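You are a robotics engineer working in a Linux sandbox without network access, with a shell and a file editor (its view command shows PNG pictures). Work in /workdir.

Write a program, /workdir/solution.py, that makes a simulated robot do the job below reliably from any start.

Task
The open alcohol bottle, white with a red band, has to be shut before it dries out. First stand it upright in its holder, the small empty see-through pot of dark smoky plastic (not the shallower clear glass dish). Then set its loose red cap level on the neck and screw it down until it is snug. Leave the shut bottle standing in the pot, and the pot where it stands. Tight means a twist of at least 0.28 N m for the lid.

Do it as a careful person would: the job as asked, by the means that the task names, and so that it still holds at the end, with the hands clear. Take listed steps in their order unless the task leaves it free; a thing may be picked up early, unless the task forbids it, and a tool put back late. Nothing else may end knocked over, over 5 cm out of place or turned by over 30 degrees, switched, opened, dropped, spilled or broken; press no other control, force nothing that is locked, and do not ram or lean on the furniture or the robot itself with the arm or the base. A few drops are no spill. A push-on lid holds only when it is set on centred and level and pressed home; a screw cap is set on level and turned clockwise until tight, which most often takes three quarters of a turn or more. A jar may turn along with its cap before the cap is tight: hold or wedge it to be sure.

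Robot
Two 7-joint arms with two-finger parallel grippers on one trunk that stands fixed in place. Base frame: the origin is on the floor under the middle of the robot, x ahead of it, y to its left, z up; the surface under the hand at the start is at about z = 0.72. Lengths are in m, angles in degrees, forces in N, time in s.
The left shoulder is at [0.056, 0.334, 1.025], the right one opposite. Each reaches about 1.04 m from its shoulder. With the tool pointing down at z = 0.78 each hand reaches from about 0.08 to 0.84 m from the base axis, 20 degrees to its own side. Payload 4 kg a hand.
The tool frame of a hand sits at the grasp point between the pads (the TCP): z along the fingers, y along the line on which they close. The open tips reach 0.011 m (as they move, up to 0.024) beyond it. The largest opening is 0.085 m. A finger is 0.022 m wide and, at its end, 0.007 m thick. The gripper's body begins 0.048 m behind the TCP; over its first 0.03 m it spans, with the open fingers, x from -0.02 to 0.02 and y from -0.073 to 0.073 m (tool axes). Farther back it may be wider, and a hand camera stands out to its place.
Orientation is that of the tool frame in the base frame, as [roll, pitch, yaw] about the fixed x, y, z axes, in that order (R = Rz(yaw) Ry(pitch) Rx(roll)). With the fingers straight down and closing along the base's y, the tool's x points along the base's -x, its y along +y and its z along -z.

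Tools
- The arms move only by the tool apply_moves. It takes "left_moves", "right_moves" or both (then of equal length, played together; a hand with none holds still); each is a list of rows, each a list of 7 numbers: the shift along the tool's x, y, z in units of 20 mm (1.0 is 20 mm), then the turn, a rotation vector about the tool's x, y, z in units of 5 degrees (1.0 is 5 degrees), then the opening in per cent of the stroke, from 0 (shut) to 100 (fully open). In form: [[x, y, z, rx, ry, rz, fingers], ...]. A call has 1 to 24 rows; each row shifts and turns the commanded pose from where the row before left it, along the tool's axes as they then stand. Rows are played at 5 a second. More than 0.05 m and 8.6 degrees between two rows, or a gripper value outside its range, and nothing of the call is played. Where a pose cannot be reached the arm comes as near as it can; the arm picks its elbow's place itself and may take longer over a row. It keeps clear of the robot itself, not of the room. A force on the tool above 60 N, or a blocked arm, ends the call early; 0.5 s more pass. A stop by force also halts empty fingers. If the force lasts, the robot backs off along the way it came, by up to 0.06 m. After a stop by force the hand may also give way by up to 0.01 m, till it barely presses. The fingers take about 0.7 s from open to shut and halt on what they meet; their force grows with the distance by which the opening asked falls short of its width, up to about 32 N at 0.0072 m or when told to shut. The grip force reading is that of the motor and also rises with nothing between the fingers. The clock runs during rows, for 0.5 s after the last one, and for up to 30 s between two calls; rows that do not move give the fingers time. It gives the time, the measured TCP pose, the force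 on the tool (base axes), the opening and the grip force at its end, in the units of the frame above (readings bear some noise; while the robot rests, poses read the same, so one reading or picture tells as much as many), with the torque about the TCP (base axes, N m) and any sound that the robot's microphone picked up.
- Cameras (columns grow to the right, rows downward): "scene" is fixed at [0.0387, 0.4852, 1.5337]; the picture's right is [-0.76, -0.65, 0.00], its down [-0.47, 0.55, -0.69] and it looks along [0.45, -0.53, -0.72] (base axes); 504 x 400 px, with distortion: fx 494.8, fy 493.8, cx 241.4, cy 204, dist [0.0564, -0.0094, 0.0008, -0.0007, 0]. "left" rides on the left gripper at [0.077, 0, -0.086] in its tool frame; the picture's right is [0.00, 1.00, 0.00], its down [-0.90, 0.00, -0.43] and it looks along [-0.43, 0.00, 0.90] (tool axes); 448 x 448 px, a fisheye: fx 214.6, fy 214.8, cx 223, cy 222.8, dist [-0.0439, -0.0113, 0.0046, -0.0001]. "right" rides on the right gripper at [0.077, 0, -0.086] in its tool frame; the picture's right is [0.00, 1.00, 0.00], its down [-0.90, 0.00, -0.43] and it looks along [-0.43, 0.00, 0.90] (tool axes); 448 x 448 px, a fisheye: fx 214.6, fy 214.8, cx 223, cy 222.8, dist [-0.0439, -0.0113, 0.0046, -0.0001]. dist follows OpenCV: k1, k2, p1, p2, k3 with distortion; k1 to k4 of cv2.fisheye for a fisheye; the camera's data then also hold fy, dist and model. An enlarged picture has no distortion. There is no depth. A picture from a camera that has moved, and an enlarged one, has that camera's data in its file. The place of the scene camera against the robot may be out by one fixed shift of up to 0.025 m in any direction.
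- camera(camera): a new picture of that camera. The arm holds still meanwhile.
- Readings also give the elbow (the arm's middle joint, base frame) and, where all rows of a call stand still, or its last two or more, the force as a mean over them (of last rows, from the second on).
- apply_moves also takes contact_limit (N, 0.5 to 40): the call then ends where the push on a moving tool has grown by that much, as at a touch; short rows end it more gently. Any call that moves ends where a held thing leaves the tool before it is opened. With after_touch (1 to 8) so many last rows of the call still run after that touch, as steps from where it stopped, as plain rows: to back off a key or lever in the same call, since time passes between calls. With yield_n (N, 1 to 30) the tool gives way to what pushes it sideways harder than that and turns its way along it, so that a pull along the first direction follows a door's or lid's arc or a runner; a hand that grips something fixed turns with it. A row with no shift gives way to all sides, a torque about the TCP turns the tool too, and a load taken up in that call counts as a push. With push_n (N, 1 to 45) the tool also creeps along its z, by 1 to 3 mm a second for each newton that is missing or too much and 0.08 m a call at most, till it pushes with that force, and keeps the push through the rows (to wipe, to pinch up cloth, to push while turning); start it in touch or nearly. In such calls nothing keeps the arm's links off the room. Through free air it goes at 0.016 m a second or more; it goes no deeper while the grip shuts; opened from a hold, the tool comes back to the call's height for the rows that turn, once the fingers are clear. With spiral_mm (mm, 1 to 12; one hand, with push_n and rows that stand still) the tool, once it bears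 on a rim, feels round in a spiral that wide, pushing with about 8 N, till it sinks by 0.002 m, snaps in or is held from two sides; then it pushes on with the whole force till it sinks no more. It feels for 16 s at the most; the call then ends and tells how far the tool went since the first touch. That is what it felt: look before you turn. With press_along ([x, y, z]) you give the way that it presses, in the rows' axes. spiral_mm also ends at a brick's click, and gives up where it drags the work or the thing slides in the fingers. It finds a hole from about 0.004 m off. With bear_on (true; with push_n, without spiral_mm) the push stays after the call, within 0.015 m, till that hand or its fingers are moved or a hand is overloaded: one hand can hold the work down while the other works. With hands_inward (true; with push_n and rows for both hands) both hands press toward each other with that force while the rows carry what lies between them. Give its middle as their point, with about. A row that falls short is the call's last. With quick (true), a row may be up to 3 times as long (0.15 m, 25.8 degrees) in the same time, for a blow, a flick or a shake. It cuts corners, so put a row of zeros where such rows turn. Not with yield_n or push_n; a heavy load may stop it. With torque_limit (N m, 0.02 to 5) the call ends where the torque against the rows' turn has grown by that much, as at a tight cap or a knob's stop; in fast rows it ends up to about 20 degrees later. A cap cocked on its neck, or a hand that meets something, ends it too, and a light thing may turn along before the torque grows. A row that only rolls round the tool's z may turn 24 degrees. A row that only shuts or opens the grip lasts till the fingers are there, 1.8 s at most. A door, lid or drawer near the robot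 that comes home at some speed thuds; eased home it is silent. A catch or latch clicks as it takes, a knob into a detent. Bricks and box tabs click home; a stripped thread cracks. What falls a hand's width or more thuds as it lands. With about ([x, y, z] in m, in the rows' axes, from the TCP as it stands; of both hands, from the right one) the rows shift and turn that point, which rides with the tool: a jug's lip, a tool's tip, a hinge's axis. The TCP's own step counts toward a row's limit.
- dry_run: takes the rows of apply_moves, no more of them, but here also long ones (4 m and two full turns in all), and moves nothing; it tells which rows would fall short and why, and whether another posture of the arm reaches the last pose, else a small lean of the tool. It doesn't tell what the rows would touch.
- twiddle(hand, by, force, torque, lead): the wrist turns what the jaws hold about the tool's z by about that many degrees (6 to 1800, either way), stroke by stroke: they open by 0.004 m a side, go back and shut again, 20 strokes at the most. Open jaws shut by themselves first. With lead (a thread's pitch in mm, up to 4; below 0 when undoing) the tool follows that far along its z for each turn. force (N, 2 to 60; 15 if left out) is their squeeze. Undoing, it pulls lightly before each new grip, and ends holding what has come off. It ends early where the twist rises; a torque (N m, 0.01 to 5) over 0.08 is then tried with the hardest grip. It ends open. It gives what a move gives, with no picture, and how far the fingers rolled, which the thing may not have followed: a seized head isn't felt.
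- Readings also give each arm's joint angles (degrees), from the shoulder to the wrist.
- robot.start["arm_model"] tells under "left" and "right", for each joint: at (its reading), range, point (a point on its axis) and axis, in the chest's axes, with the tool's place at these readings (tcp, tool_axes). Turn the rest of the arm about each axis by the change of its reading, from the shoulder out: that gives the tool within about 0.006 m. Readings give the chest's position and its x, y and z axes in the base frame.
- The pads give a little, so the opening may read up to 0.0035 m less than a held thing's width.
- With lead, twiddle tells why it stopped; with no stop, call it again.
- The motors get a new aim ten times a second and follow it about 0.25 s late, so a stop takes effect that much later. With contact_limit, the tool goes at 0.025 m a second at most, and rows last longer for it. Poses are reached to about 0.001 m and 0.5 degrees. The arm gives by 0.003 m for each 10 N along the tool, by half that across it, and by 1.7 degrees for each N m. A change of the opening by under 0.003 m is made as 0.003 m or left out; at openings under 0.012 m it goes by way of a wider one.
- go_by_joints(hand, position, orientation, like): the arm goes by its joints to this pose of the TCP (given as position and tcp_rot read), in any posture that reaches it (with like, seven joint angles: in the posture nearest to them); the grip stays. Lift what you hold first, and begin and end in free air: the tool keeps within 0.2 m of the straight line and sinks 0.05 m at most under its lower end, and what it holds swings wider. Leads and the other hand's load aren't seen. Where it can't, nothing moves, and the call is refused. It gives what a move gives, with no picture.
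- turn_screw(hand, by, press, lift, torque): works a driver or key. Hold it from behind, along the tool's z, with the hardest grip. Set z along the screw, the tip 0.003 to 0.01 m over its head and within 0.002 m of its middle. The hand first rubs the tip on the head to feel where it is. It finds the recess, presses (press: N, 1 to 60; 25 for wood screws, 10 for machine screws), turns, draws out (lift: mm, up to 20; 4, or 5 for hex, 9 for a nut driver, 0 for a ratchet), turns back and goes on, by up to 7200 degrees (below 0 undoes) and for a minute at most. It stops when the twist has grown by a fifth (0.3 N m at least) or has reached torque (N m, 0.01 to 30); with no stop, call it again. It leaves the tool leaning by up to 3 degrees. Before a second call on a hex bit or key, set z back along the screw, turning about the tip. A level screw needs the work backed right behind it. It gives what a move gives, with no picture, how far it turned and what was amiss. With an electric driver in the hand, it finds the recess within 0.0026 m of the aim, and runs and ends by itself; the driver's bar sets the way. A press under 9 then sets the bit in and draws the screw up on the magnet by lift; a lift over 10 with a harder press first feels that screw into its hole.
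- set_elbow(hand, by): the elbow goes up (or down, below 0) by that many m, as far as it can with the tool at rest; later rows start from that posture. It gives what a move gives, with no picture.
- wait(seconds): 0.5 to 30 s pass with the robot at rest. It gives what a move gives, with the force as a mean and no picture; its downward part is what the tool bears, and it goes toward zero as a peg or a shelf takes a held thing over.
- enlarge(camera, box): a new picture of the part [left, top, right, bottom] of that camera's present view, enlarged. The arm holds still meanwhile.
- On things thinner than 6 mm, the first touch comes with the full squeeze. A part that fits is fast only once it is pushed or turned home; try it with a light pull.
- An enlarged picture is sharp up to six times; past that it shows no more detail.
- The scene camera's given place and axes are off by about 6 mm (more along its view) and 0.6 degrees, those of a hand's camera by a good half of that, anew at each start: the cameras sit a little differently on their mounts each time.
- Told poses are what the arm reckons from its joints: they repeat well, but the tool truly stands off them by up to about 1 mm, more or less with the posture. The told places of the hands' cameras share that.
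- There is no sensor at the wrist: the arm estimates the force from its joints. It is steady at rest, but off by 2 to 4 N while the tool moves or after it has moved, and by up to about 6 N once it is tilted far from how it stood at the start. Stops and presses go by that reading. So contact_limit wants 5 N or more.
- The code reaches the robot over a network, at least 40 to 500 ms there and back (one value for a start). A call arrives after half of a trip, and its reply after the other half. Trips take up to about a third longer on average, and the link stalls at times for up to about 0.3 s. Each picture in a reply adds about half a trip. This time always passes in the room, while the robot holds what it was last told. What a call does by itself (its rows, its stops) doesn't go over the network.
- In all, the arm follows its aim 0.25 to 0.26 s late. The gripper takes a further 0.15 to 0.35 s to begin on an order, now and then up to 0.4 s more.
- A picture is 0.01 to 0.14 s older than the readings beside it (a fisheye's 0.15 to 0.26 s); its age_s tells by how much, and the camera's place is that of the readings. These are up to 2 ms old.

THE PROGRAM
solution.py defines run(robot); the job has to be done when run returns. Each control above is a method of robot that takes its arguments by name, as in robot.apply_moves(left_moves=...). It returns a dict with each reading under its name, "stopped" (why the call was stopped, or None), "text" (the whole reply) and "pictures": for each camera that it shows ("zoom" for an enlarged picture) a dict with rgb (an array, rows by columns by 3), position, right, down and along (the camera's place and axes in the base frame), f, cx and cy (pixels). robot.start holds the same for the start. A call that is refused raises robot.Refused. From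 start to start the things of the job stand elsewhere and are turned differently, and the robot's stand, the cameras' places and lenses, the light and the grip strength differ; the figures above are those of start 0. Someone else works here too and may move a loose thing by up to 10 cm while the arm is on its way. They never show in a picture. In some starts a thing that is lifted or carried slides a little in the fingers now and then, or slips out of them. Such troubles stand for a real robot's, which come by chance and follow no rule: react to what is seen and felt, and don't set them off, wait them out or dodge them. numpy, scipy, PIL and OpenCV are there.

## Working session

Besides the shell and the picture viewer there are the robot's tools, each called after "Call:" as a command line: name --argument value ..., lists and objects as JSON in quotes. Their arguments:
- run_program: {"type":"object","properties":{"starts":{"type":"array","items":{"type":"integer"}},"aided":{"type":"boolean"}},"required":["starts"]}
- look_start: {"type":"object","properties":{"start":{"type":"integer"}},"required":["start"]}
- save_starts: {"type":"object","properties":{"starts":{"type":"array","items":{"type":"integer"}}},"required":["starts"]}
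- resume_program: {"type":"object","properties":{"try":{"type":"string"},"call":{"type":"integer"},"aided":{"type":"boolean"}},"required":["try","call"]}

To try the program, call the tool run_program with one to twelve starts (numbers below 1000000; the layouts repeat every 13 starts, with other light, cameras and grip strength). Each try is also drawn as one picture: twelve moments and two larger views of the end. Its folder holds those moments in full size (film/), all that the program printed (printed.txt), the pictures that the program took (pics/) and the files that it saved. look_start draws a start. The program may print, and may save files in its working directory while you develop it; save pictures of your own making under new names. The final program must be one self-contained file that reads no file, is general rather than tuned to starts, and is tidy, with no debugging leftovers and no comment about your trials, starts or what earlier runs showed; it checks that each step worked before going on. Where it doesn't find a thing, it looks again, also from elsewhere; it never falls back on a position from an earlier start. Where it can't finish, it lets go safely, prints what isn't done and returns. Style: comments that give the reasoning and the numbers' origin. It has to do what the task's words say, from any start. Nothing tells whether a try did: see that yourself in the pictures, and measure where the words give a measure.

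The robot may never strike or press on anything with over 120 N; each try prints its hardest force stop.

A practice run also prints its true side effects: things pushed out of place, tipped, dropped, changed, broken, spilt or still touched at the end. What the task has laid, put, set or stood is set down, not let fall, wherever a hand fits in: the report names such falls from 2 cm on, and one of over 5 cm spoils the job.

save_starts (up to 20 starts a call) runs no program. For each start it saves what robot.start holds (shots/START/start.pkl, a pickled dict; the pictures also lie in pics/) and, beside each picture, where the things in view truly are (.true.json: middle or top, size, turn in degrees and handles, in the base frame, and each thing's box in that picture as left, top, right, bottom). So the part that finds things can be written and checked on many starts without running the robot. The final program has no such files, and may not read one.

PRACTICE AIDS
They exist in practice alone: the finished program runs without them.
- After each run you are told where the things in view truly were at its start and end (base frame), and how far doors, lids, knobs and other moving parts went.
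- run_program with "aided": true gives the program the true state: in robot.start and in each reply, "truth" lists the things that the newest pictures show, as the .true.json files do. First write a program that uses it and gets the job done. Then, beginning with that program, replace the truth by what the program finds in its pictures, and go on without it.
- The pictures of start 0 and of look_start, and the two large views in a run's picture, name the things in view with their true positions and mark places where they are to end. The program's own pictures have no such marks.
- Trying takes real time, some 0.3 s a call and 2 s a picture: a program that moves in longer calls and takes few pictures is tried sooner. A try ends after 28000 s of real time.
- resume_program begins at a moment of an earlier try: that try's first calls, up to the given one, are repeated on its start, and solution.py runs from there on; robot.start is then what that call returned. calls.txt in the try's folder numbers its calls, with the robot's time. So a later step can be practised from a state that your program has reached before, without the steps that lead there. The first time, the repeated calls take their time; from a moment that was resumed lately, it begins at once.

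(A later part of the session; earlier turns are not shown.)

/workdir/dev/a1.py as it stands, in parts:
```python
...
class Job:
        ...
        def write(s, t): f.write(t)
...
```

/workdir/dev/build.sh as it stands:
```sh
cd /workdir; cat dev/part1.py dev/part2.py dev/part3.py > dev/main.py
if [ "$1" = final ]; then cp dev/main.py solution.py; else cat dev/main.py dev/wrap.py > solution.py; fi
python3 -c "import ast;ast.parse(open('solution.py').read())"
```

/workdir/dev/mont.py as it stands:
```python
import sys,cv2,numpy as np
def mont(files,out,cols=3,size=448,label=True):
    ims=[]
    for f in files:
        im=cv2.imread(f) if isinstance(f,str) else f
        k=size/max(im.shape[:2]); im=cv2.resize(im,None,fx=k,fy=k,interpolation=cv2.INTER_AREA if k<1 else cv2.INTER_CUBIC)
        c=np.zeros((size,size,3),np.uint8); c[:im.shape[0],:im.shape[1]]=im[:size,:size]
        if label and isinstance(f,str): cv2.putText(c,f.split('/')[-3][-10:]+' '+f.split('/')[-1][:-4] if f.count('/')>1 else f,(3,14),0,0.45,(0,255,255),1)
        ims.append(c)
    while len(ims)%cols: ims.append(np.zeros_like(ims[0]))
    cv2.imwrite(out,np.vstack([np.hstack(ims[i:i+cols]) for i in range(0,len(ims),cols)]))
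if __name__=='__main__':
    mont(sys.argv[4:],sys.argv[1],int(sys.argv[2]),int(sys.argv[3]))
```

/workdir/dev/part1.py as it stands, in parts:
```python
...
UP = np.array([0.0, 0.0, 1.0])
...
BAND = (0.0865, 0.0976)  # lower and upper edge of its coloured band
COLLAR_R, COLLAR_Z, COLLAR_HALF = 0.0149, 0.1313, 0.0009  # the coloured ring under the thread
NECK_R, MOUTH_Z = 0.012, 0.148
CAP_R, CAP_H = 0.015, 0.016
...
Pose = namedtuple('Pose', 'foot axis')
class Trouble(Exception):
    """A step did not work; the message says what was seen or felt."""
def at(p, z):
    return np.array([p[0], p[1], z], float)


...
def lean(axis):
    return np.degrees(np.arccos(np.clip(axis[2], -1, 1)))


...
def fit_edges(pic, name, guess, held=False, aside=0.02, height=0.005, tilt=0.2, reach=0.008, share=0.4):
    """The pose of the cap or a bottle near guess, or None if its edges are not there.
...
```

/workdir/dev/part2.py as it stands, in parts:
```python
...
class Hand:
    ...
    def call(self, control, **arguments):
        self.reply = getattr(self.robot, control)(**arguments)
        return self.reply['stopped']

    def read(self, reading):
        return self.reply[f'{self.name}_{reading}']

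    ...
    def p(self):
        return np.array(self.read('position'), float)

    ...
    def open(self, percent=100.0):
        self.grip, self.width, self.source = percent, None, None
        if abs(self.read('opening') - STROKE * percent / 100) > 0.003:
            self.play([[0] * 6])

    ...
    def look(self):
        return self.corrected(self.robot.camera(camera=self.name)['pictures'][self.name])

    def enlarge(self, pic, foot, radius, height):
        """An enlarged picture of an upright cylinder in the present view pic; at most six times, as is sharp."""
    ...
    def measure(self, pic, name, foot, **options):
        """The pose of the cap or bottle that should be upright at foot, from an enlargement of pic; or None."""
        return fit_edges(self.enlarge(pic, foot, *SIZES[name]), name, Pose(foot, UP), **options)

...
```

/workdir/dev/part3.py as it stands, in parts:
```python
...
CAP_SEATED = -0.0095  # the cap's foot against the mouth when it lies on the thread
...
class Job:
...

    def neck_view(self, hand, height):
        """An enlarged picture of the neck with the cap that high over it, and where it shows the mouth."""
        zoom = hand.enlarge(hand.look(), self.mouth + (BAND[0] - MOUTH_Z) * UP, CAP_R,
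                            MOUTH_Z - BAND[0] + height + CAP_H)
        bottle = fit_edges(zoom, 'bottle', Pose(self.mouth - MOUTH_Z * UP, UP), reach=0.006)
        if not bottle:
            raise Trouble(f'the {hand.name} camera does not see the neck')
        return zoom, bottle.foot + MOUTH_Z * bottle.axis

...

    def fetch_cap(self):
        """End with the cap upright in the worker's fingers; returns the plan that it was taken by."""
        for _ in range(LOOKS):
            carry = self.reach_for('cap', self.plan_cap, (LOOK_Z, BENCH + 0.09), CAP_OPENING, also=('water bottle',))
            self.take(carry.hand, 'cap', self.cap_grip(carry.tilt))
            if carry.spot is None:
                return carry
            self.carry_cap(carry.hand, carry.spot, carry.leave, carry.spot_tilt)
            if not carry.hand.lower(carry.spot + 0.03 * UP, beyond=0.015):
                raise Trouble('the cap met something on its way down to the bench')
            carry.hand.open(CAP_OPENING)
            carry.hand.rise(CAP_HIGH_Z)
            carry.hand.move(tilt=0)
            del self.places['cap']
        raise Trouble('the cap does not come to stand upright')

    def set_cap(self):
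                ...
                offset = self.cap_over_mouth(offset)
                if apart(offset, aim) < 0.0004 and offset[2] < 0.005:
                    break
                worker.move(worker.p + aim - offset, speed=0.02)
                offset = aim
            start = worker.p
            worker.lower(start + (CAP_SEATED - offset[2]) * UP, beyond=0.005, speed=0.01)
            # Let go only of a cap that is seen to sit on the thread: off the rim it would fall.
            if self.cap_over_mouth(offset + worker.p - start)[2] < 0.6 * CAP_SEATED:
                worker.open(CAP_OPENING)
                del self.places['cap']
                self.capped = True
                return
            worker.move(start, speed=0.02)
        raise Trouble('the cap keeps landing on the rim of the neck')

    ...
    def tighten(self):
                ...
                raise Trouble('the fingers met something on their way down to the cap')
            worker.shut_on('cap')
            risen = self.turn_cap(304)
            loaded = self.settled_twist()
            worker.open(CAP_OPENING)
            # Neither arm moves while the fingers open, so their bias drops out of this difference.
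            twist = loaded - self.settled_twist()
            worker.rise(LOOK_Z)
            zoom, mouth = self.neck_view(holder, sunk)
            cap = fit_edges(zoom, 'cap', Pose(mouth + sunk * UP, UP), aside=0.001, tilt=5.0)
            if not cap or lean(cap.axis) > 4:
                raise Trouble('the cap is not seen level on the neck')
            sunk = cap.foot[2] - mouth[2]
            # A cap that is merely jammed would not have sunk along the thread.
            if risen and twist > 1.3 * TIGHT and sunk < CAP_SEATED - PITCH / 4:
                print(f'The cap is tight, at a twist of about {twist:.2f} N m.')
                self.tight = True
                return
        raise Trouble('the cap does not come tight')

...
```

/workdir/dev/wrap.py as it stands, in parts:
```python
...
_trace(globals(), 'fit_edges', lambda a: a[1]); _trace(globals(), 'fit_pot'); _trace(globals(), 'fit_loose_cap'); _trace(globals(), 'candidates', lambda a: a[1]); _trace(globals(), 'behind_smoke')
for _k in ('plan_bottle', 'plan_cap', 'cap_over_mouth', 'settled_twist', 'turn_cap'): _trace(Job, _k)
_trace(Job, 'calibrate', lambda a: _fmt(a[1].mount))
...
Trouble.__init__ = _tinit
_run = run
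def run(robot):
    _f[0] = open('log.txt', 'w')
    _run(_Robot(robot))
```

```bash
cd /workdir && grep -n "p04[0-9]\|p05[0-3]\|p06[0-9]" runs/018_start3/log.txt | cut -c1-200 | head -60; grep -n "set_cap" runs/018_start3/log.txt | head -40 | cut -c1-330
```

```text
90: 124.6    # fit_edges bottle p041 [441.8, 246.4, 722.4] lean 0.1
91: 124.6    # fit_edges cap p041 [440.8, 247.7, 877.2] lean 0.0
92: 124.6    # fit_edges bottle p043 [442.8, 246.6, 724.1] lean 0.0
93: 124.6    # fit_edges cap p043 [441.9, 247.8, 878.5] lean 0.8
94: 124.6    # cap_over_mouth  p043 [-1.0, 1.0, 6.3]
96: 128.1    # fit_edges bottle p045 [441.7, 246.4, 722.6] lean 0.0
97: 128.1    # fit_edges cap p045 [441.4, 246.6, 873.8] lean 0.0
98: 128.1    # fit_edges bottle p047 [443.0, 246.6, 724.0] lean 0.0
99: 128.1    # fit_edges cap p047 [442.9, 247.0, 875.5] lean 0.9
100: 128.1    # cap_over_mouth  p047 [-0.1, 0.4, 3.5]
102: 133.6    # fit_edges bottle p049 [441.7, 246.3, 721.1] lean 0.0
103: 133.6    # fit_edges cap p049 [445.3, 254.0, 869.3] lean 0.0
104: 133.6    # fit_edges bottle p051 [443.1, 246.8, 724.0] lean 0.0
105: 133.6    # fit_edges cap p051 None
121: 179.3    # candidates cap p052 ([420.0, -124.0, 720.0], [448.0, 356.0, 720.0], [588.0, -200.0, 720.0])
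122: 179.3    # fit_edges cap p053 [419.5, -120.4, 716.0] lean 0.0
123: 179.3    # fit_loose_cap  p053 [419.5, -120.4, 716.0] lean 0.0
124: 179.3    # plan_cap  p053 (0.028, left, 0, 38.286, 245.000, None, None)
125: 179.3    # calibrate [-1.5, 1.4, -2.2] p053 None
126: 179.3    # plan_cap  p053 (0.028, left, 0, 38.286, 245.000, None, None)
139: 187.5    # fit_edges cap p060 [420.4, -120.2, 718.2] lean 0.0
140: 187.5    # fit_loose_cap  p060 [420.4, -120.2, 718.2] lean 0.0
151: 223.7    # fit_edges bottle p062 [438.4, 239.3, 730.1] lean 0.1
154: 228.5    # fit_edges cap p064 [494.0, 356.5, 907.4] lean 0.0
157: 234.0    # fit_edges bottle p066 [441.0, 246.8, 722.4] lean 0.0
158: 234.0    # fit_edges cap p066 [441.4, 246.5, 877.1] lean 0.0
159: 234.0    # fit_edges bottle p068 [440.5, 247.4, 723.9] lean 0.0
160: 234.0    # fit_edges cap p068 [441.3, 247.8, 879.5] lean 4.7
176: 279.7    # candidates cap p069 ([420.0, -120.0, 720.0], [448.0, 352.0, 720.0], [492.0, -292.0, 720.0])
58:  66.6 l set_cap>fetch_cap>reach_for>open [0.4574, 0.1883, 0.929] yaw -73.0 F [-0.7, 0.2, -0.2] Mz 0.21 -0.06 op 0.0512 0.0 q [1, 25, -26, 101, 13, 57, 41] el 1.41   b [0.44, 0.246, 0.798] y53 t0 c [0.42, -0.12, 0.728] y90 t0 p [0.439, 0.247, 0.745] y-30 t0
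59:  68.1 l set_cap>fetch_cap>reach_for>travel>rise>move [0.4574, 0.1889, 0.9901] yaw -72.9 F [0.4, -0.1, 0.3] Mz -0.01 -0.07 op 0.0512 0.0 q [0, 21, -28, 94, 11, 67, 43] el 1.42   b [0.44, 0.246, 0.798] y53 t0 c [0.42, -0.12, 0.728] y90 t0 p [0.439, 0.247, 0.745] y-30 t0
60:  71.6 l set_cap>fetch_cap>reach_for>travel [0.4187, -0.1193, 0.9903] yaw -142.0 F [0.6, -0.2, 1.1] Mz 0.07 -0.08 op 0.0512 0.0 q [56, 39, 10, 61, -6, 81, 95] el 1.35   b [0.44, 0.246, 0.798] y53 t0 c [0.42, -0.12, 0.728] y90 t0 p [0.439, 0.247, 0.745] y-30 t0
61:  73.2 l set_cap>fetch_cap>reach_for>travel>move [0.419, -0.1187, 0.9191] yaw -141.9 F [0.6, -0.6, 0.1] Mz 0.12 -0.09 op 0.0512 0.1 q [56, 42, 8, 69, -6, 70, 95] el 1.34   b [0.44, 0.246, 0.798] y53 t0 c [0.42, -0.12, 0.728] y90 t0 p [0.439, 0.247, 0.745] y-30 t0
62:  74.1 l set_cap>fetch_cap>reach_for>move [0.4176, -0.1192, 0.9205] yaw -141.9 F [0.4, -1.2, 0.1] Mz 0.16 -0.09 op 0.0512 0.1 q [56, 42, 9, 69, -6, 70, 95] el 1.34   b [0.44, 0.246, 0.798] y53 t0 c [0.42, -0.12, 0.728] y90 t0 p [0.439, 0.247, 0.745] y-30 t0
70:  77.9 l set_cap>fetch_cap>reach_for>move [0.4217, -0.1188, 0.8104] yaw -141.9 F [-1.6, 0.7, 0.8] Mz 0.13 -0.08 op 0.0512 0.1 q [55, 49, 8, 76, -7, 56, 96] el 1.30   b [0.44, 0.246, 0.798] y53 t0 c [0.42, -0.12, 0.728] y90 t0 p [0.439, 0.247, 0.745] y-30 t0
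74:  82.0 l set_cap>fetch_cap>take>lower>move [0.4211, -0.1192, 0.7452] yaw -141.9 F [1.0, -0.8, 0.8] Mz 0.14 -0.08 op 0.0512 0.0 q [55, 55, 8, 78, -9, 48, 97] el 1.27   b [0.44, 0.246, 0.798] y53 t0 c [0.42, -0.12, 0.728] y90 t0 p [0.439, 0.247, 0.745] y-30 t0
75:  84.1 l set_cap>fetch_cap>take>shut_on [0.421, -0.1191, 0.7454] yaw -141.9 F [1.0, -0.7, 0.9] Mz 0.13 -0.07 op 0.0292 23.8 q [55, 55, 8, 78, -9, 48, 97] el 1.27   b [0.44, 0.246, 0.798] y53 t0 c [0.42, -0.12, 0.728] y90 t0 p [0.439, 0.247, 0.745] y-30 t0
76:  85.4 l set_cap>carry_cap>rise>move [0.4211, -0.119, 0.7863] yaw -141.9 F [0.2, -0.4, 1.1] Mz 0.12 -0.08 op 0.0292 23.8 q [55, 51, 8, 77, -8, 53, 96] el 1.29   b [0.44, 0.246, 0.798] y53 t0 c [0.42, -0.119, 0.769] y90 t0 p [0.439, 0.247, 0.745] y-30 t0
77:  86.5 l set_cap>carry_cap>move [0.4245, -0.099, 0.7864] yaw -141.9 F [0.3, -1.0, 0.1] Mz 0.03 -0.07 op 0.0292 23.7 q [54, 50, 7, 80, -7, 51, 98] el 1.30   b [0.44, 0.246, 0.798] y53 t0 c [0.423, -0.1, 0.769] y90 t0 p [0.439, 0.247, 0.745] y-30 t0
78:  88.9 l set_cap>carry_cap>rise>move [0.4235, -0.0995, 0.9347] yaw -141.9 F [-1.0, 0.5, 0.9] Mz 0.14 -0.09 op 0.0292 23.7 q [55, 39, 10, 70, -6, 71, 97] el 1.35   b [0.44, 0.246, 0.798] y53 t0 c [0.422, -0.1, 0.917] y90 t0 p [0.439, 0.247, 0.745] y-30 t0
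79:  94.4 l set_cap>carry_cap>move [0.4776, 0.2641, 0.9331] yaw 23.8 F [-0.1, -1.1, 0.3] Mz 0.17 0.0 op 0.0292 23.7 q [46, 29, 54, 102, -26, 62, -6] el 1.39   b [0.44, 0.246, 0.798] y53 t0 c [0.478, 0.264, 0.915] y-104 t0 p [0.439, 0.247, 0.745] y-30 t0
80:  96.3 l set_cap>carry_cap>move [0.4908, 0.3563, 0.9327] yaw 65.2 F [0.4, -1.1, -0.5] Mz 0.24 0.0 op 0.0292 24.0 q [38, 34, 64, 101, -34, 66, -28] el 1.37   b [0.44, 0.246, 0.798] y53 t0 c [0.491, 0.357, 0.915] y-63 t0 p [0.439, 0.247, 0.745] y-30 t0
81: 104.9 r set_cap>hold_bottle>travel [0.4199, 0.2017, 0.9896] yaw 63.8 F [1.7, 5.3, -0.4] Mz 0.2 0.05 op 0.0852 0.1 q [37, 47, -14, 127, 18, -77, 8] el 1.31   b [0.44, 0.246, 0.798] y53 t0 c [0.491, 0.356, 0.915] y-63 t0 p [0.439, 0.247, 0.745] y-30 t0
82: 109.5 r set_cap>hold_bottle>lower>move [0.4189, 0.2005, 0.8986] yaw 63.9 F [1.7, 6.2, 2.4] Mz 0.17 -0.22 op 0.0852 0.1 q [38, 62, -12, 124, 20, -88, 12] el 1.22   b [0.44, 0.246, 0.798] y53 t0 c [0.491, 0.356, 0.915] y-63 t0 p [0.439, 0.247, 0.745] y-30 t0
83: 114.4 r set_cap>hold_bottle>lower>move [0.4194, 0.2014, 0.7976] yaw 64.2 F [1.1, 4.8, 0.4] Mz 0.08 -0.32 op 0.0852 0.1 q [39, 78, -10, 116, 23, -95, 14] el 1.11   b [0.44, 0.246, 0.798] y53 t0 c [0.491, 0.356, 0.915] y-63 t0 p [0.439, 0.247, 0.745] y-30 t0
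85: 116.8 r set_cap>hold_bottle>move [0.4396, 0.2429, 0.799] yaw 63.5 F [1.9, 5.7, 1.4] Mz 0.09 -0.21 op 0.0852 0.0 q [41, 77, -11, 108, 21, -87, 12] el 1.12   b [0.44, 0.246, 0.798] y53 t0 c [0.491, 0.356, 0.915] y-63 t0 p [0.439, 0.247, 0.745] y-30 t0
86: 119.1 r set_cap>hold_bottle>shut_on [0.4396, 0.2425, 0.7994] yaw 63.9 F [1.1, 5.1, 3.1] Mz 0.09 -0.2 op 0.0488 23.1 q [41, 77, -11, 108, 21, -87, 12] el 1.12   b [0.441, 0.246, 0.798] y52 t0 c [0.491, 0.356, 0.915] y-63 t0 p [0.439, 0.247, 0.745] y-30 t0
88: 121.9 l set_cap>move [0.4405, 0.2449, 0.9359] yaw 65.0 F [0.8, 1.3, 1.4] Mz 0.11 -0.24 op 0.0292 23.3 q [60, 30, 69, 108, -32, 64, -43] el 1.39   b [0.441, 0.246, 0.798] y52 t0 c [0.441, 0.245, 0.918] y-63 t0 p [0.439, 0.247, 0.745] y-30 t0
89: 123.4 l set_cap>move [0.4402, 0.2465, 0.9041] yaw 65.0 F [0.5, 0.2, 0.5] Mz 0.22 -0.26 op 0.0292 23.9 q [58, 33, 67, 111, -36, 60, -39] el 1.37   b [0.441, 0.246, 0.798] y52 t0 c [0.44, 0.247, 0.886] y-63 t0 p [0.439, 0.247, 0.745] y-30 t0
95: 126.9 l set_cap>move [0.4413, 0.2457, 0.9013] yaw 65.0 F [0.7, 0.1, 0.2] Mz 0.18 -0.27 op 0.0292 23.9 q [57, 33, 67, 111, -36, 60, -39] el 1.37   b [0.441, 0.246, 0.798] y52 t0 c [0.441, 0.246, 0.883] y-63 t0 p [0.439, 0.247, 0.745] y-30 t0
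101: 132.3 l set_cap>lower>move [0.4416, 0.2456, 0.8882] yaw 65.0 F [-0.7, -0.3, -0.5] Mz 0.21 -0.31 op 0.0292 23.9 q [56, 34, 65, 112, -38, 58, -38] el 1.37 STOP stopped in row 10 (left hand): the force on the tool changed by as much as   b [0.441, 0.246, 0.798] y52 t0 c [0.441, 0.246, 0.871] y-63 t0 p [0.439, 0.247, 0.745] y-3
127: 181.2 l set_cap>fetch_cap>reach_for>travel [0.4194, -0.1208, 0.9901] yaw -141.5 F [0.4, 0.0, 0.6] Mz -0.09 0.04 op 0.0512 0.0 q [55, 39, 9, 60, -6, 81, 94] el 1.35   b [0.441, 0.246, 0.798] y51 t0 c [0.419, -0.122, 0.728] y90 t0 p [0.44, 0.247, 0.745] y-29 t0
128: 182.7 l set_cap>fetch_cap>reach_for>travel>move [0.4202, -0.1197, 0.9202] yaw -141.5 F [0.1, 0.7, 0.9] Mz 0.25 0.04 op 0.0512 0.1 q [56, 42, 9, 68, -7, 71, 95] el 1.34   b [0.441, 0.246, 0.798] y51 t0 c [0.419, -0.122, 0.728] y90 t0 p [0.44, 0.247, 0.745] y-29 t0
129: 183.7 l set_cap>fetch_cap>reach_for>move [0.4193, -0.1204, 0.9204] yaw -141.5 F [0.1, 0.1, 0.8] Mz 0.15 0.04 op 0.0512 0.1 q [56, 42, 9, 68, -7, 70, 95] el 1.34   b [0.441, 0.246, 0.798] y51 t0 c [0.419, -0.122, 0.728] y90 t0 p [0.44, 0.247, 0.745] y-29 t0
137: 187.5 l set_cap>fetch_cap>reach_for>move [0.4204, -0.1212, 0.8095] yaw -141.5 F [0.7, 0.0, -0.8] Mz 0.19 -0.01 op 0.0512 0.0 q [56, 49, 9, 76, -8, 56, 96] el 1.30   b [0.441, 0.246, 0.798] y51 t0 c [0.419, -0.122, 0.728] y90 t0 p [0.44, 0.247, 0.745] y-29 t0
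141: 191.6 l set_cap>fetch_cap>take>lower>move [0.4199, -0.1194, 0.7459] yaw -141.5 F [0.1, -0.5, 2.0] Mz 0.1 0.0 op 0.0512 0.1 q [55, 55, 7, 78, -8, 48, 96] el 1.27   b [0.441, 0.246, 0.798] y51 t0 c [0.419, -0.122, 0.728] y90 t0 p [0.44, 0.247, 0.745] y-29 t0
142: 193.4 l set_cap>fetch_cap>take>shut_on [0.4199, -0.1194, 0.746] yaw -141.5 F [0.0, -0.3, 2.3] Mz 0.11 -0.01 op 0.0292 23.9 q [55, 55, 7, 78, -8, 48, 96] el 1.27   b [0.441, 0.246, 0.798] y51 t0 c [0.418, -0.121, 0.728] y90 t0 p [0.44, 0.247, 0.745] y-29 t0
143: 194.7 l set_cap>carry_cap>rise>move [0.4199, -0.1191, 0.786] yaw -141.5 F [-0.8, 0.6, 0.1] Mz 0.1 0.0 op 0.0292 24.0 q [56, 51, 8, 77, -8, 52, 96] el 1.29   b [0.441, 0.246, 0.798] y51 t0 c [0.418, -0.12, 0.768] y90 t0 p [0.44, 0.247, 0.745] y-29 t0
144: 195.9 l set_cap>carry_cap>move [0.4226, -0.0996, 0.7857] yaw -141.5 F [-0.4, 0.4, 0.3] Mz 0.13 -0.01 op 0.0292 23.8 q [54, 50, 8, 80, -8, 50, 98] el 1.30   b [0.441, 0.246, 0.798] y51 t0 c [0.421, -0.101, 0.768] y90 t0 p [0.44, 0.247, 0.745] y-29 t0
145: 198.2 l set_cap>carry_cap>rise>move [0.4225, -0.0998, 0.9349] yaw -141.5 F [-0.2, 0.4, -0.3] Mz 0.04 0.0 op 0.0292 24.0 q [54, 39, 9, 71, -6, 71, 96] el 1.35   b [0.441, 0.246, 0.798] y51 t0 c [0.421, -0.101, 0.917] y90 t0 p [0.44, 0.247, 0.745] y-29 t0
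146: 203.7 l set_cap>carry_cap>move [0.4793, 0.2647, 0.9351] yaw 23.6 F [0.3, 0.1, 0.2] Mz 0.21 0.0 op 0.0292 24.3 q [46, 29, 55, 102, -27, 63, -5] el 1.39   b [0.441, 0.246, 0.798] y51 t0 c [0.481, 0.265, 0.917] y-105 t0 p [0.44, 0.247, 0.745] y-29 t0
147: 205.7 l set_cap>carry_cap>move [0.4932, 0.3545, 0.935] yaw 64.9 F [-0.3, -1.0, 0.9] Mz 0.07 0.0 op 0.0292 23.9 q [38, 35, 65, 100, -34, 67, -28] el 1.37   b [0.441, 0.246, 0.798] y51 t0 c [0.494, 0.356, 0.917] y-63 t0 p [0.44, 0.247, 0.745] y-29 t0
148: 214.2 r set_cap>hold_bottle>travel [0.4191, 0.2011, 0.9899] yaw 64.7 F [0.6, 4.3, 1.1] Mz 0.12 -0.28 op 0.0852 0.0 q [37, 47, -14, 127, 17, -77, 8] el 1.31   b [0.441, 0.246, 0.798] y51 t0 c [0.494, 0.356, 0.917] y-64 t0 p [0.44, 0.247, 0.745] y-29 t0
149: 218.8 r set_cap>hold_bottle>lower>move [0.4198, 0.2021, 0.8988] yaw 65.2 F [2.3, 4.8, 1.7] Mz 0.13 0.1 op 0.0852 0.1 q [38, 62, -13, 124, 20, -88, 12] el 1.22   b [0.441, 0.246, 0.798] y51 t0 c [0.494, 0.356, 0.917] y-64 t0 p [0.44, 0.247, 0.745] y-29 t0
150: 223.7 r set_cap>hold_bottle>lower>move [0.4198, 0.2009, 0.7978] yaw 65.4 F [0.9, 5.8, 1.6] Mz 0.21 -0.28 op 0.0852 0.1 q [39, 78, -10, 116, 22, -96, 14] el 1.12   b [0.441, 0.246, 0.798] y51 t0 c [0.494, 0.356, 0.917] y-64 t0 p [0.44, 0.247, 0.745] y-29 t0
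152: 226.2 r set_cap>hold_bottle>move [0.4384, 0.2431, 0.798] yaw 64.9 F [2.0, 5.5, 2.8] Mz 0.19 -0.26 op 0.0852 0.1 q [41, 77, -12, 108, 20, -88, 12] el 1.12   b [0.441, 0.246, 0.798] y51 t0 c [0.494, 0.356, 0.917] y-64 t0 p [0.44, 0.247, 0.745] y-29 t0
153: 228.5 r set_cap>hold_bottle>shut_on [0.4388, 0.243, 0.798] yaw 64.9 F [2.0, 4.0, 1.7] Mz 0.19 0.02 op 0.0484 23.1 q [41, 77, -11, 108, 21, -87, 12] el 1.12   b [0.44, 0.246, 0.798] y51 t0 c [0.494, 0.356, 0.917] y-64 t0 p [0.44, 0.247, 0.745] y-29 t0
155: 231.3 l set_cap>move [0.4397, 0.2456, 0.9358] yaw 64.7 F [-0.5, 0.0, 0.3] Mz 0.06 0.02 op 0.0292 23.6 q [60, 30, 70, 108, -32, 64, -43] el 1.39   b [0.44, 0.246, 0.798] y51 t0 c [0.44, 0.247, 0.918] y-64 t0 p [0.44, 0.247, 0.745] y-29 t0
156: 232.8 l set_cap>move [0.4407, 0.2449, 0.9046] yaw 64.8 F [0.2, 0.3, 0.6] Mz 0.17 0.02 op 0.0292 23.6 q [58, 33, 67, 111, -35, 60, -40] el 1.38   b [0.44, 0.246, 0.798] y51 t0 c [0.441, 0.246, 0.886] y-63 t0 p [0.44, 0.247, 0.745] y-29 t0
```

```bash
cd /workdir && python3 dev/ov.py view/a.png runs/018_start3/p045.pkl runs/018_start3/p049.pkl runs/018_start3/p051.pkl runs/018_start3/p068.pkl
```

```text
runs/018_start3/p045.pkl cap (array([ 0.4,  0.6, -1.2]), np.float64(0.0)) 0.95 bottle [ 0.7  0.4 -1.4] 0
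runs/018_start3/p049.pkl cap (array([4.4, 8.1, 6.4]), np.float64(0.0)) 0.88 bottle [ 0.7  0.3 -2.9] 0
runs/018_start3/p051.pkl cap (array([ 1.9,  1. , -0.6]), np.float64(0.0)) 1.0 bottle [2.1 0.8 0. ] 0
runs/018_start3/p068.pkl cap (array([3.3, 7.5, 2. ]), np.float64(0.0)) 0.76 bottle [ 0.5  1.4 -0. ] 0
```

View /workdir/view/a.png

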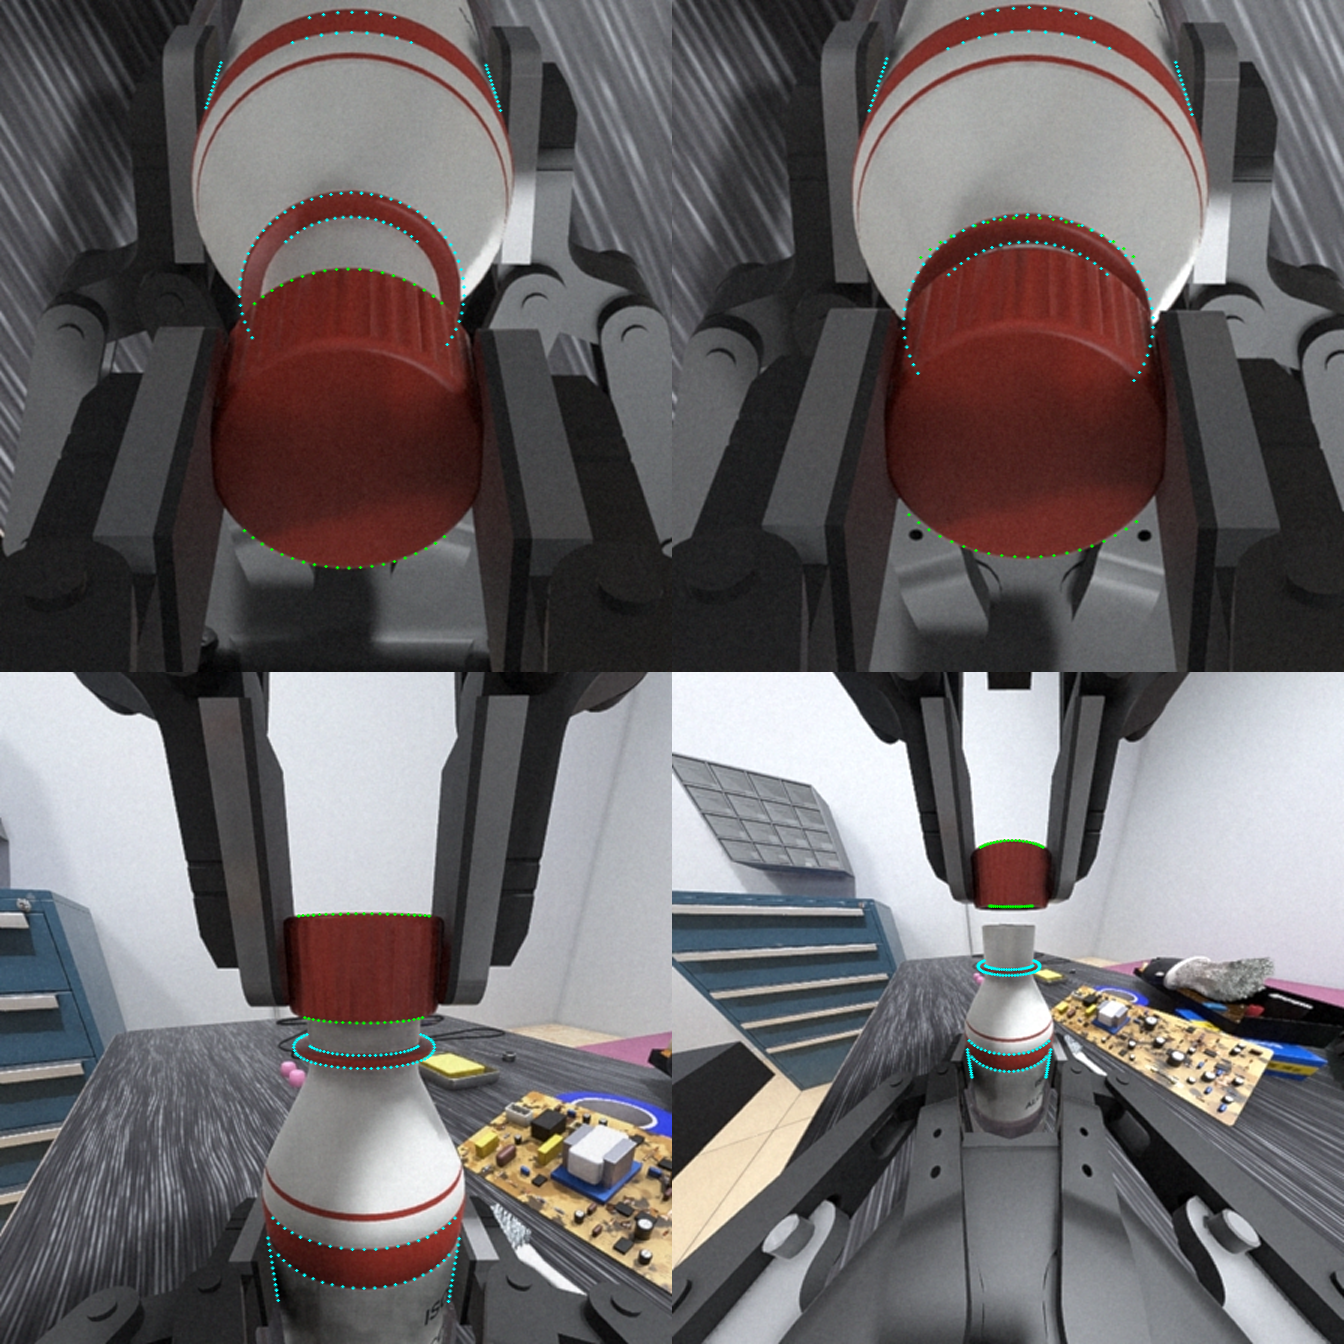

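```bash
cd /workdir && head -c 600 runs/018_start3/calls.txt; grep -n enlarge runs/018_start3/calls.txt | sed -n 18,36p | cut -c1-200; python3 - <<'E'
import pickle,glob
for k in (41,43,45,47,49,51,62,66,68,85,183):
    d=pickle.load(open(f'runs/018_start3/p{k:03d}.pkl','rb')); p=d['pic']
    print(k,d['hand'],p['rgb'].shape,p['f'],p['cx'],p['cy'],p.get('model'),p['along'].round(2))
E
```

```text
1 0.1 s camera
2 0.6 s enlarge
3 1.0 s enlarge
4 1.8 s enlarge
5 5.4 s go_by_joints
6 8.8 s go_by_joints
7 10.4 s apply_moves
8 11.3 s apply_moves
9 11.5 s camera
10 11.9 s enlarge
11 16.4 s apply_moves
12 16.6 s camera
13 17.1 s enlarge
14 21.5 s apply_moves
15 21.8 s camera
16 22.2 s enlarge
17 23.9 s apply_moves
18 27.7 s go_by_joints
19 29.2 s apply_moves
20 30.1 s apply_moves
21 30.4 s camera
22 30.8 s enlarge
23 31.2 s enlarge
24 31.6 s enlarge
25 31.9 s enlarge
26 32.4 s enlarge
27 37.5 s apply_moves
28 39.7 s apply_moves
29 42.0 s apply_moves
30 42.3 s camera
31 42.6 s enlarge
32 48.3 55:55 74.7 s enlarge
56:56 75.1 s enlarge
57:57 75.5 s enlarge
58:58 75.8 s enlarge
61:61 78.6 s enlarge
73:73 115.0 s enlarge
77:77 119.6 s enlarge
82:82 125.2 s enlarge
84:84 125.8 s enlarge
88:88 128.7 s enlarge
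90:90 129.4 s enlarge
94:94 134.1 s enlarge
96:96 134.8 s enlarge
112:112 179.9 s enlarge
117:117 184.3 s enlarge
118:118 184.7 s enlarge
119:119 185.1 s enlarge
120:120 185.4 s enlarge
123:123 188.1 s enlarge
41 left (448, 448, 3) 764.7 235.9 150.5 None [-0.18 -0.4  -0.9 ]
43 right (448, 448, 3) 136.3 292.0 292.0 None [ 0.37  0.8  -0.48]
45 left (448, 448, 3) 779.3 240.4 149.4 None [-0.18 -0.4  -0.9 ]
47 right (448, 448, 3) 213.1 241.0 321.3 None [ 0.37  0.8  -0.48]
49 left (448, 448, 3) 808.4 245.2 134.6 None [-0.18 -0.4  -0.9 ]
51 right (448, 448, 3) 241.3 240.5 311.3 None [ 0.37  0.8  -0.48]
62 right (448, 448, 3) 368.7 232.1 207.3 None [ 0.38  0.79 -0.48]
66 left (448, 448, 3) 782.8 240.5 157.3 None [-0.18 -0.39 -0.9 ]
68 right (448, 448, 3) 104.4 223.8 223.8 None [ 0.37  0.8  -0.48]
85 right (448, 448, 3) 104.4 223.8 223.8 None [ 0.37  0.8  -0.48]
183 right (448, 448, 3) 104.4 223.8 223.8 None [ 0.37  0.8  -0.47]
```

```bash
cd /workdir && python3 - <<'E'
s=open('dev/part3.py').read()
a=s.index("    def neck_view(self"); b=s.index("    def fetch_cap(self")
new='''    def cap_seen_by(self, hand, guess, **options):
        """The pose that a hand's camera gives the cap, counted from the middle of the mouth, and its line of sight.

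        Cap and neck are fitted in the same view, so that the camera's own errors cancel.
        """
        pic = hand.look()
        zoom = hand.enlarge(pic, self.mouth + (BAND[0] - MOUTH_Z) * UP, CAP_R, COLLAR_Z - BAND[0])
        bottle = fit_edges(zoom, 'bottle', Pose(self.mouth - MOUTH_Z * UP, UP), reach=0.006)
        if not bottle:
            raise Trouble(f'the {hand.name} camera does not see the neck')
        mouth = bottle.foot + MOUTH_Z * bottle.axis
        cap = hand.measure(pic, 'cap', mouth + guess, **options)
        if not cap:
            raise Trouble(f'the {hand.name} camera does not see the cap at the neck')
        return Pose(cap.foot - mouth, cap.axis), cap.foot + CAP_H / 2 * UP - pic['position']

    def cap_height(self, guess):
        """How high the held cap's foot is over the mouth, which the holder's camera sees from the level."""
        self.roles.holder.call('wait', seconds=0.5)  # pictures are up to 0.26 s old
        return self.cap_seen_by(self.roles.holder, guess, held=True, aside=0.001, reach=0.006)[0].foot[2]

    def cap_over_mouth(self, guess):
        """Where the held cap's foot is, counted from the middle of the mouth.

        The worker's camera is sure to 0.1 mm across its steep line of sight but only to 1 mm along
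        it; the height that the holder's camera gives settles that.
        """
        height = self.cap_height(guess)
        cap, sight = self.cap_seen_by(self.roles.worker, at(guess, height), held=True, aside=0.005, reach=0.005)
        return cap.foot + sight * (height - cap.foot[2]) / sight[2]

'''
s=s[:a]+new+s[b:]
s=s.replace("if self.cap_over_mouth(offset + worker.p - start)[2] < 0.6 * CAP_SEATED:","if self.cap_height(offset + worker.p - start) < 0.6 * CAP_SEATED:")
old=s[s.index("            zoom, mouth = self.neck_view(holder, sunk)"):s.index("            # A cap that is merely jammed")]
s=s.replace(old,'''            cap = self.cap_seen_by(holder, sunk * UP, aside=0.001, tilt=5.0, reach=0.004)[0]
            if lean(cap.axis) > 4:
                raise Trouble('the cap does not sit level on the neck')
            sunk = cap.foot[2]
''')
open('dev/part3.py','w').write(s)
w=open('dev/wrap.py').read()
w=w.replace("'cap_over_mouth', ","'cap_over_mouth', 'cap_height', ")
w=w.replace("_run = run\n","_run = run\nSETBACKS = 2\n")
open('dev/wrap.py','w').write(w)
E
sh dev/build.sh
```

```text
(no output)
```

Call:
run_program --starts '[3]' --aided true

```text
start 3: the program ran to its end; ended at 239 s after 187 calls; force stops 0; side effects: none; picture: runs/019_start3/film.png
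truly, at the start (base frame, m): alcohol bottle middle [0.398, -0.043, 0.794], turned 168.0 degrees; dark jar top [0.439, 0.247, 0.724], turned -30.0 degrees; lid middle [0.524, -0.115, 0.863], turned -90.0 degrees; distilled water bottle middle [0.524, -0.115, 0.794], turned -90.0 degrees; red parts tray middle [0.539, -0.245, 0.729], turned 90.0 degrees; lid middle [0.42, -0.12, 0.728], turned 90.0 degrees; smoky plastic pot middle [0.439, 0.247, 0.745], turned -30.0 degrees; board scrubbing brush middle [0.552, 0.205, 0.728], turned 90.0 degrees; disc thermostat middle [0.514, -0.355, 0.729], turned 90.0 degrees; blue spare relay middle [0.567, -0.355, 0.732], turned 90.0 degrees; scorched short fuse middle [0.608, 0.208, 0.728], turned 97.0 degrees; yellow power board middle [0.636, 0.272, 0.753], turned 97.0 degrees; glass dish middle [0.582, 0.035, 0.737], turned 90.0 degrees; grey AA cell middle [0.506, -0.418, 0.731], turned 90.0 degrees; blue AA cell middle [0.534, -0.418, 0.731], turned 90.0 degrees; nine volt battery middle [0.571, -0.418, 0.733], turned 90.0 degrees
truly, at the end (base frame, m): alcohol bottle middle [0.44, 0.247, 0.798], turned 50.0 degrees; lid middle [0.44, 0.247, 0.867], turned 23.0 degrees; smoky plastic pot middle [0.439, 0.247, 0.745], turned -30.0 degrees; board scrubbing brush middle [0.552, 0.205, 0.728], turned 90.0 degrees; yellow power board middle [0.636, 0.272, 0.753], turned 97.0 degrees; scorched short fuse middle [0.608, 0.208, 0.728], turned 97.0 degrees; glass dish middle [0.582, 0.035, 0.737], turned 90.0 degrees; blue tape roll middle [0.713, 0.336, 0.735], turned 90.0 degrees; flux paste box middle [0.744, 0.201, 0.735], turned 138.0 degrees; dusting brush middle [0.809, 0.285, 0.793], turned -107.0 degrees; cement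 resistor middle [0.531, -0.482, 0.728], turned 90.0 degrees; wire clip jaw middle [0.722, 0.085, 0.726], turned to -0.0 degrees (shut 0.0, open 26.0); lid middle [0.524, -0.115, 0.863], turned -90.0 degrees; green wire clip middle [0.722, 0.085, 0.723], turned 60.0 degrees; grey AA cell middle [0.506, -0.418, 0.731], turned 90.0 degrees; brown ceramic fuse middle [0.558, -0.49, 0.727], turned 90.0 degrees
truly, parts that move: wire clip jaw turns from 0 (shut) to 26 (open) degrees: -0 at the start, -0 to -0 on the way, -0 at the end
The cap is tight, at a twist of about 0.59 N m.
Setback: the bottle is not seen standing upright.
Setback: the bottle is not seen standing upright.
Not done: the last look at the bottle.
```

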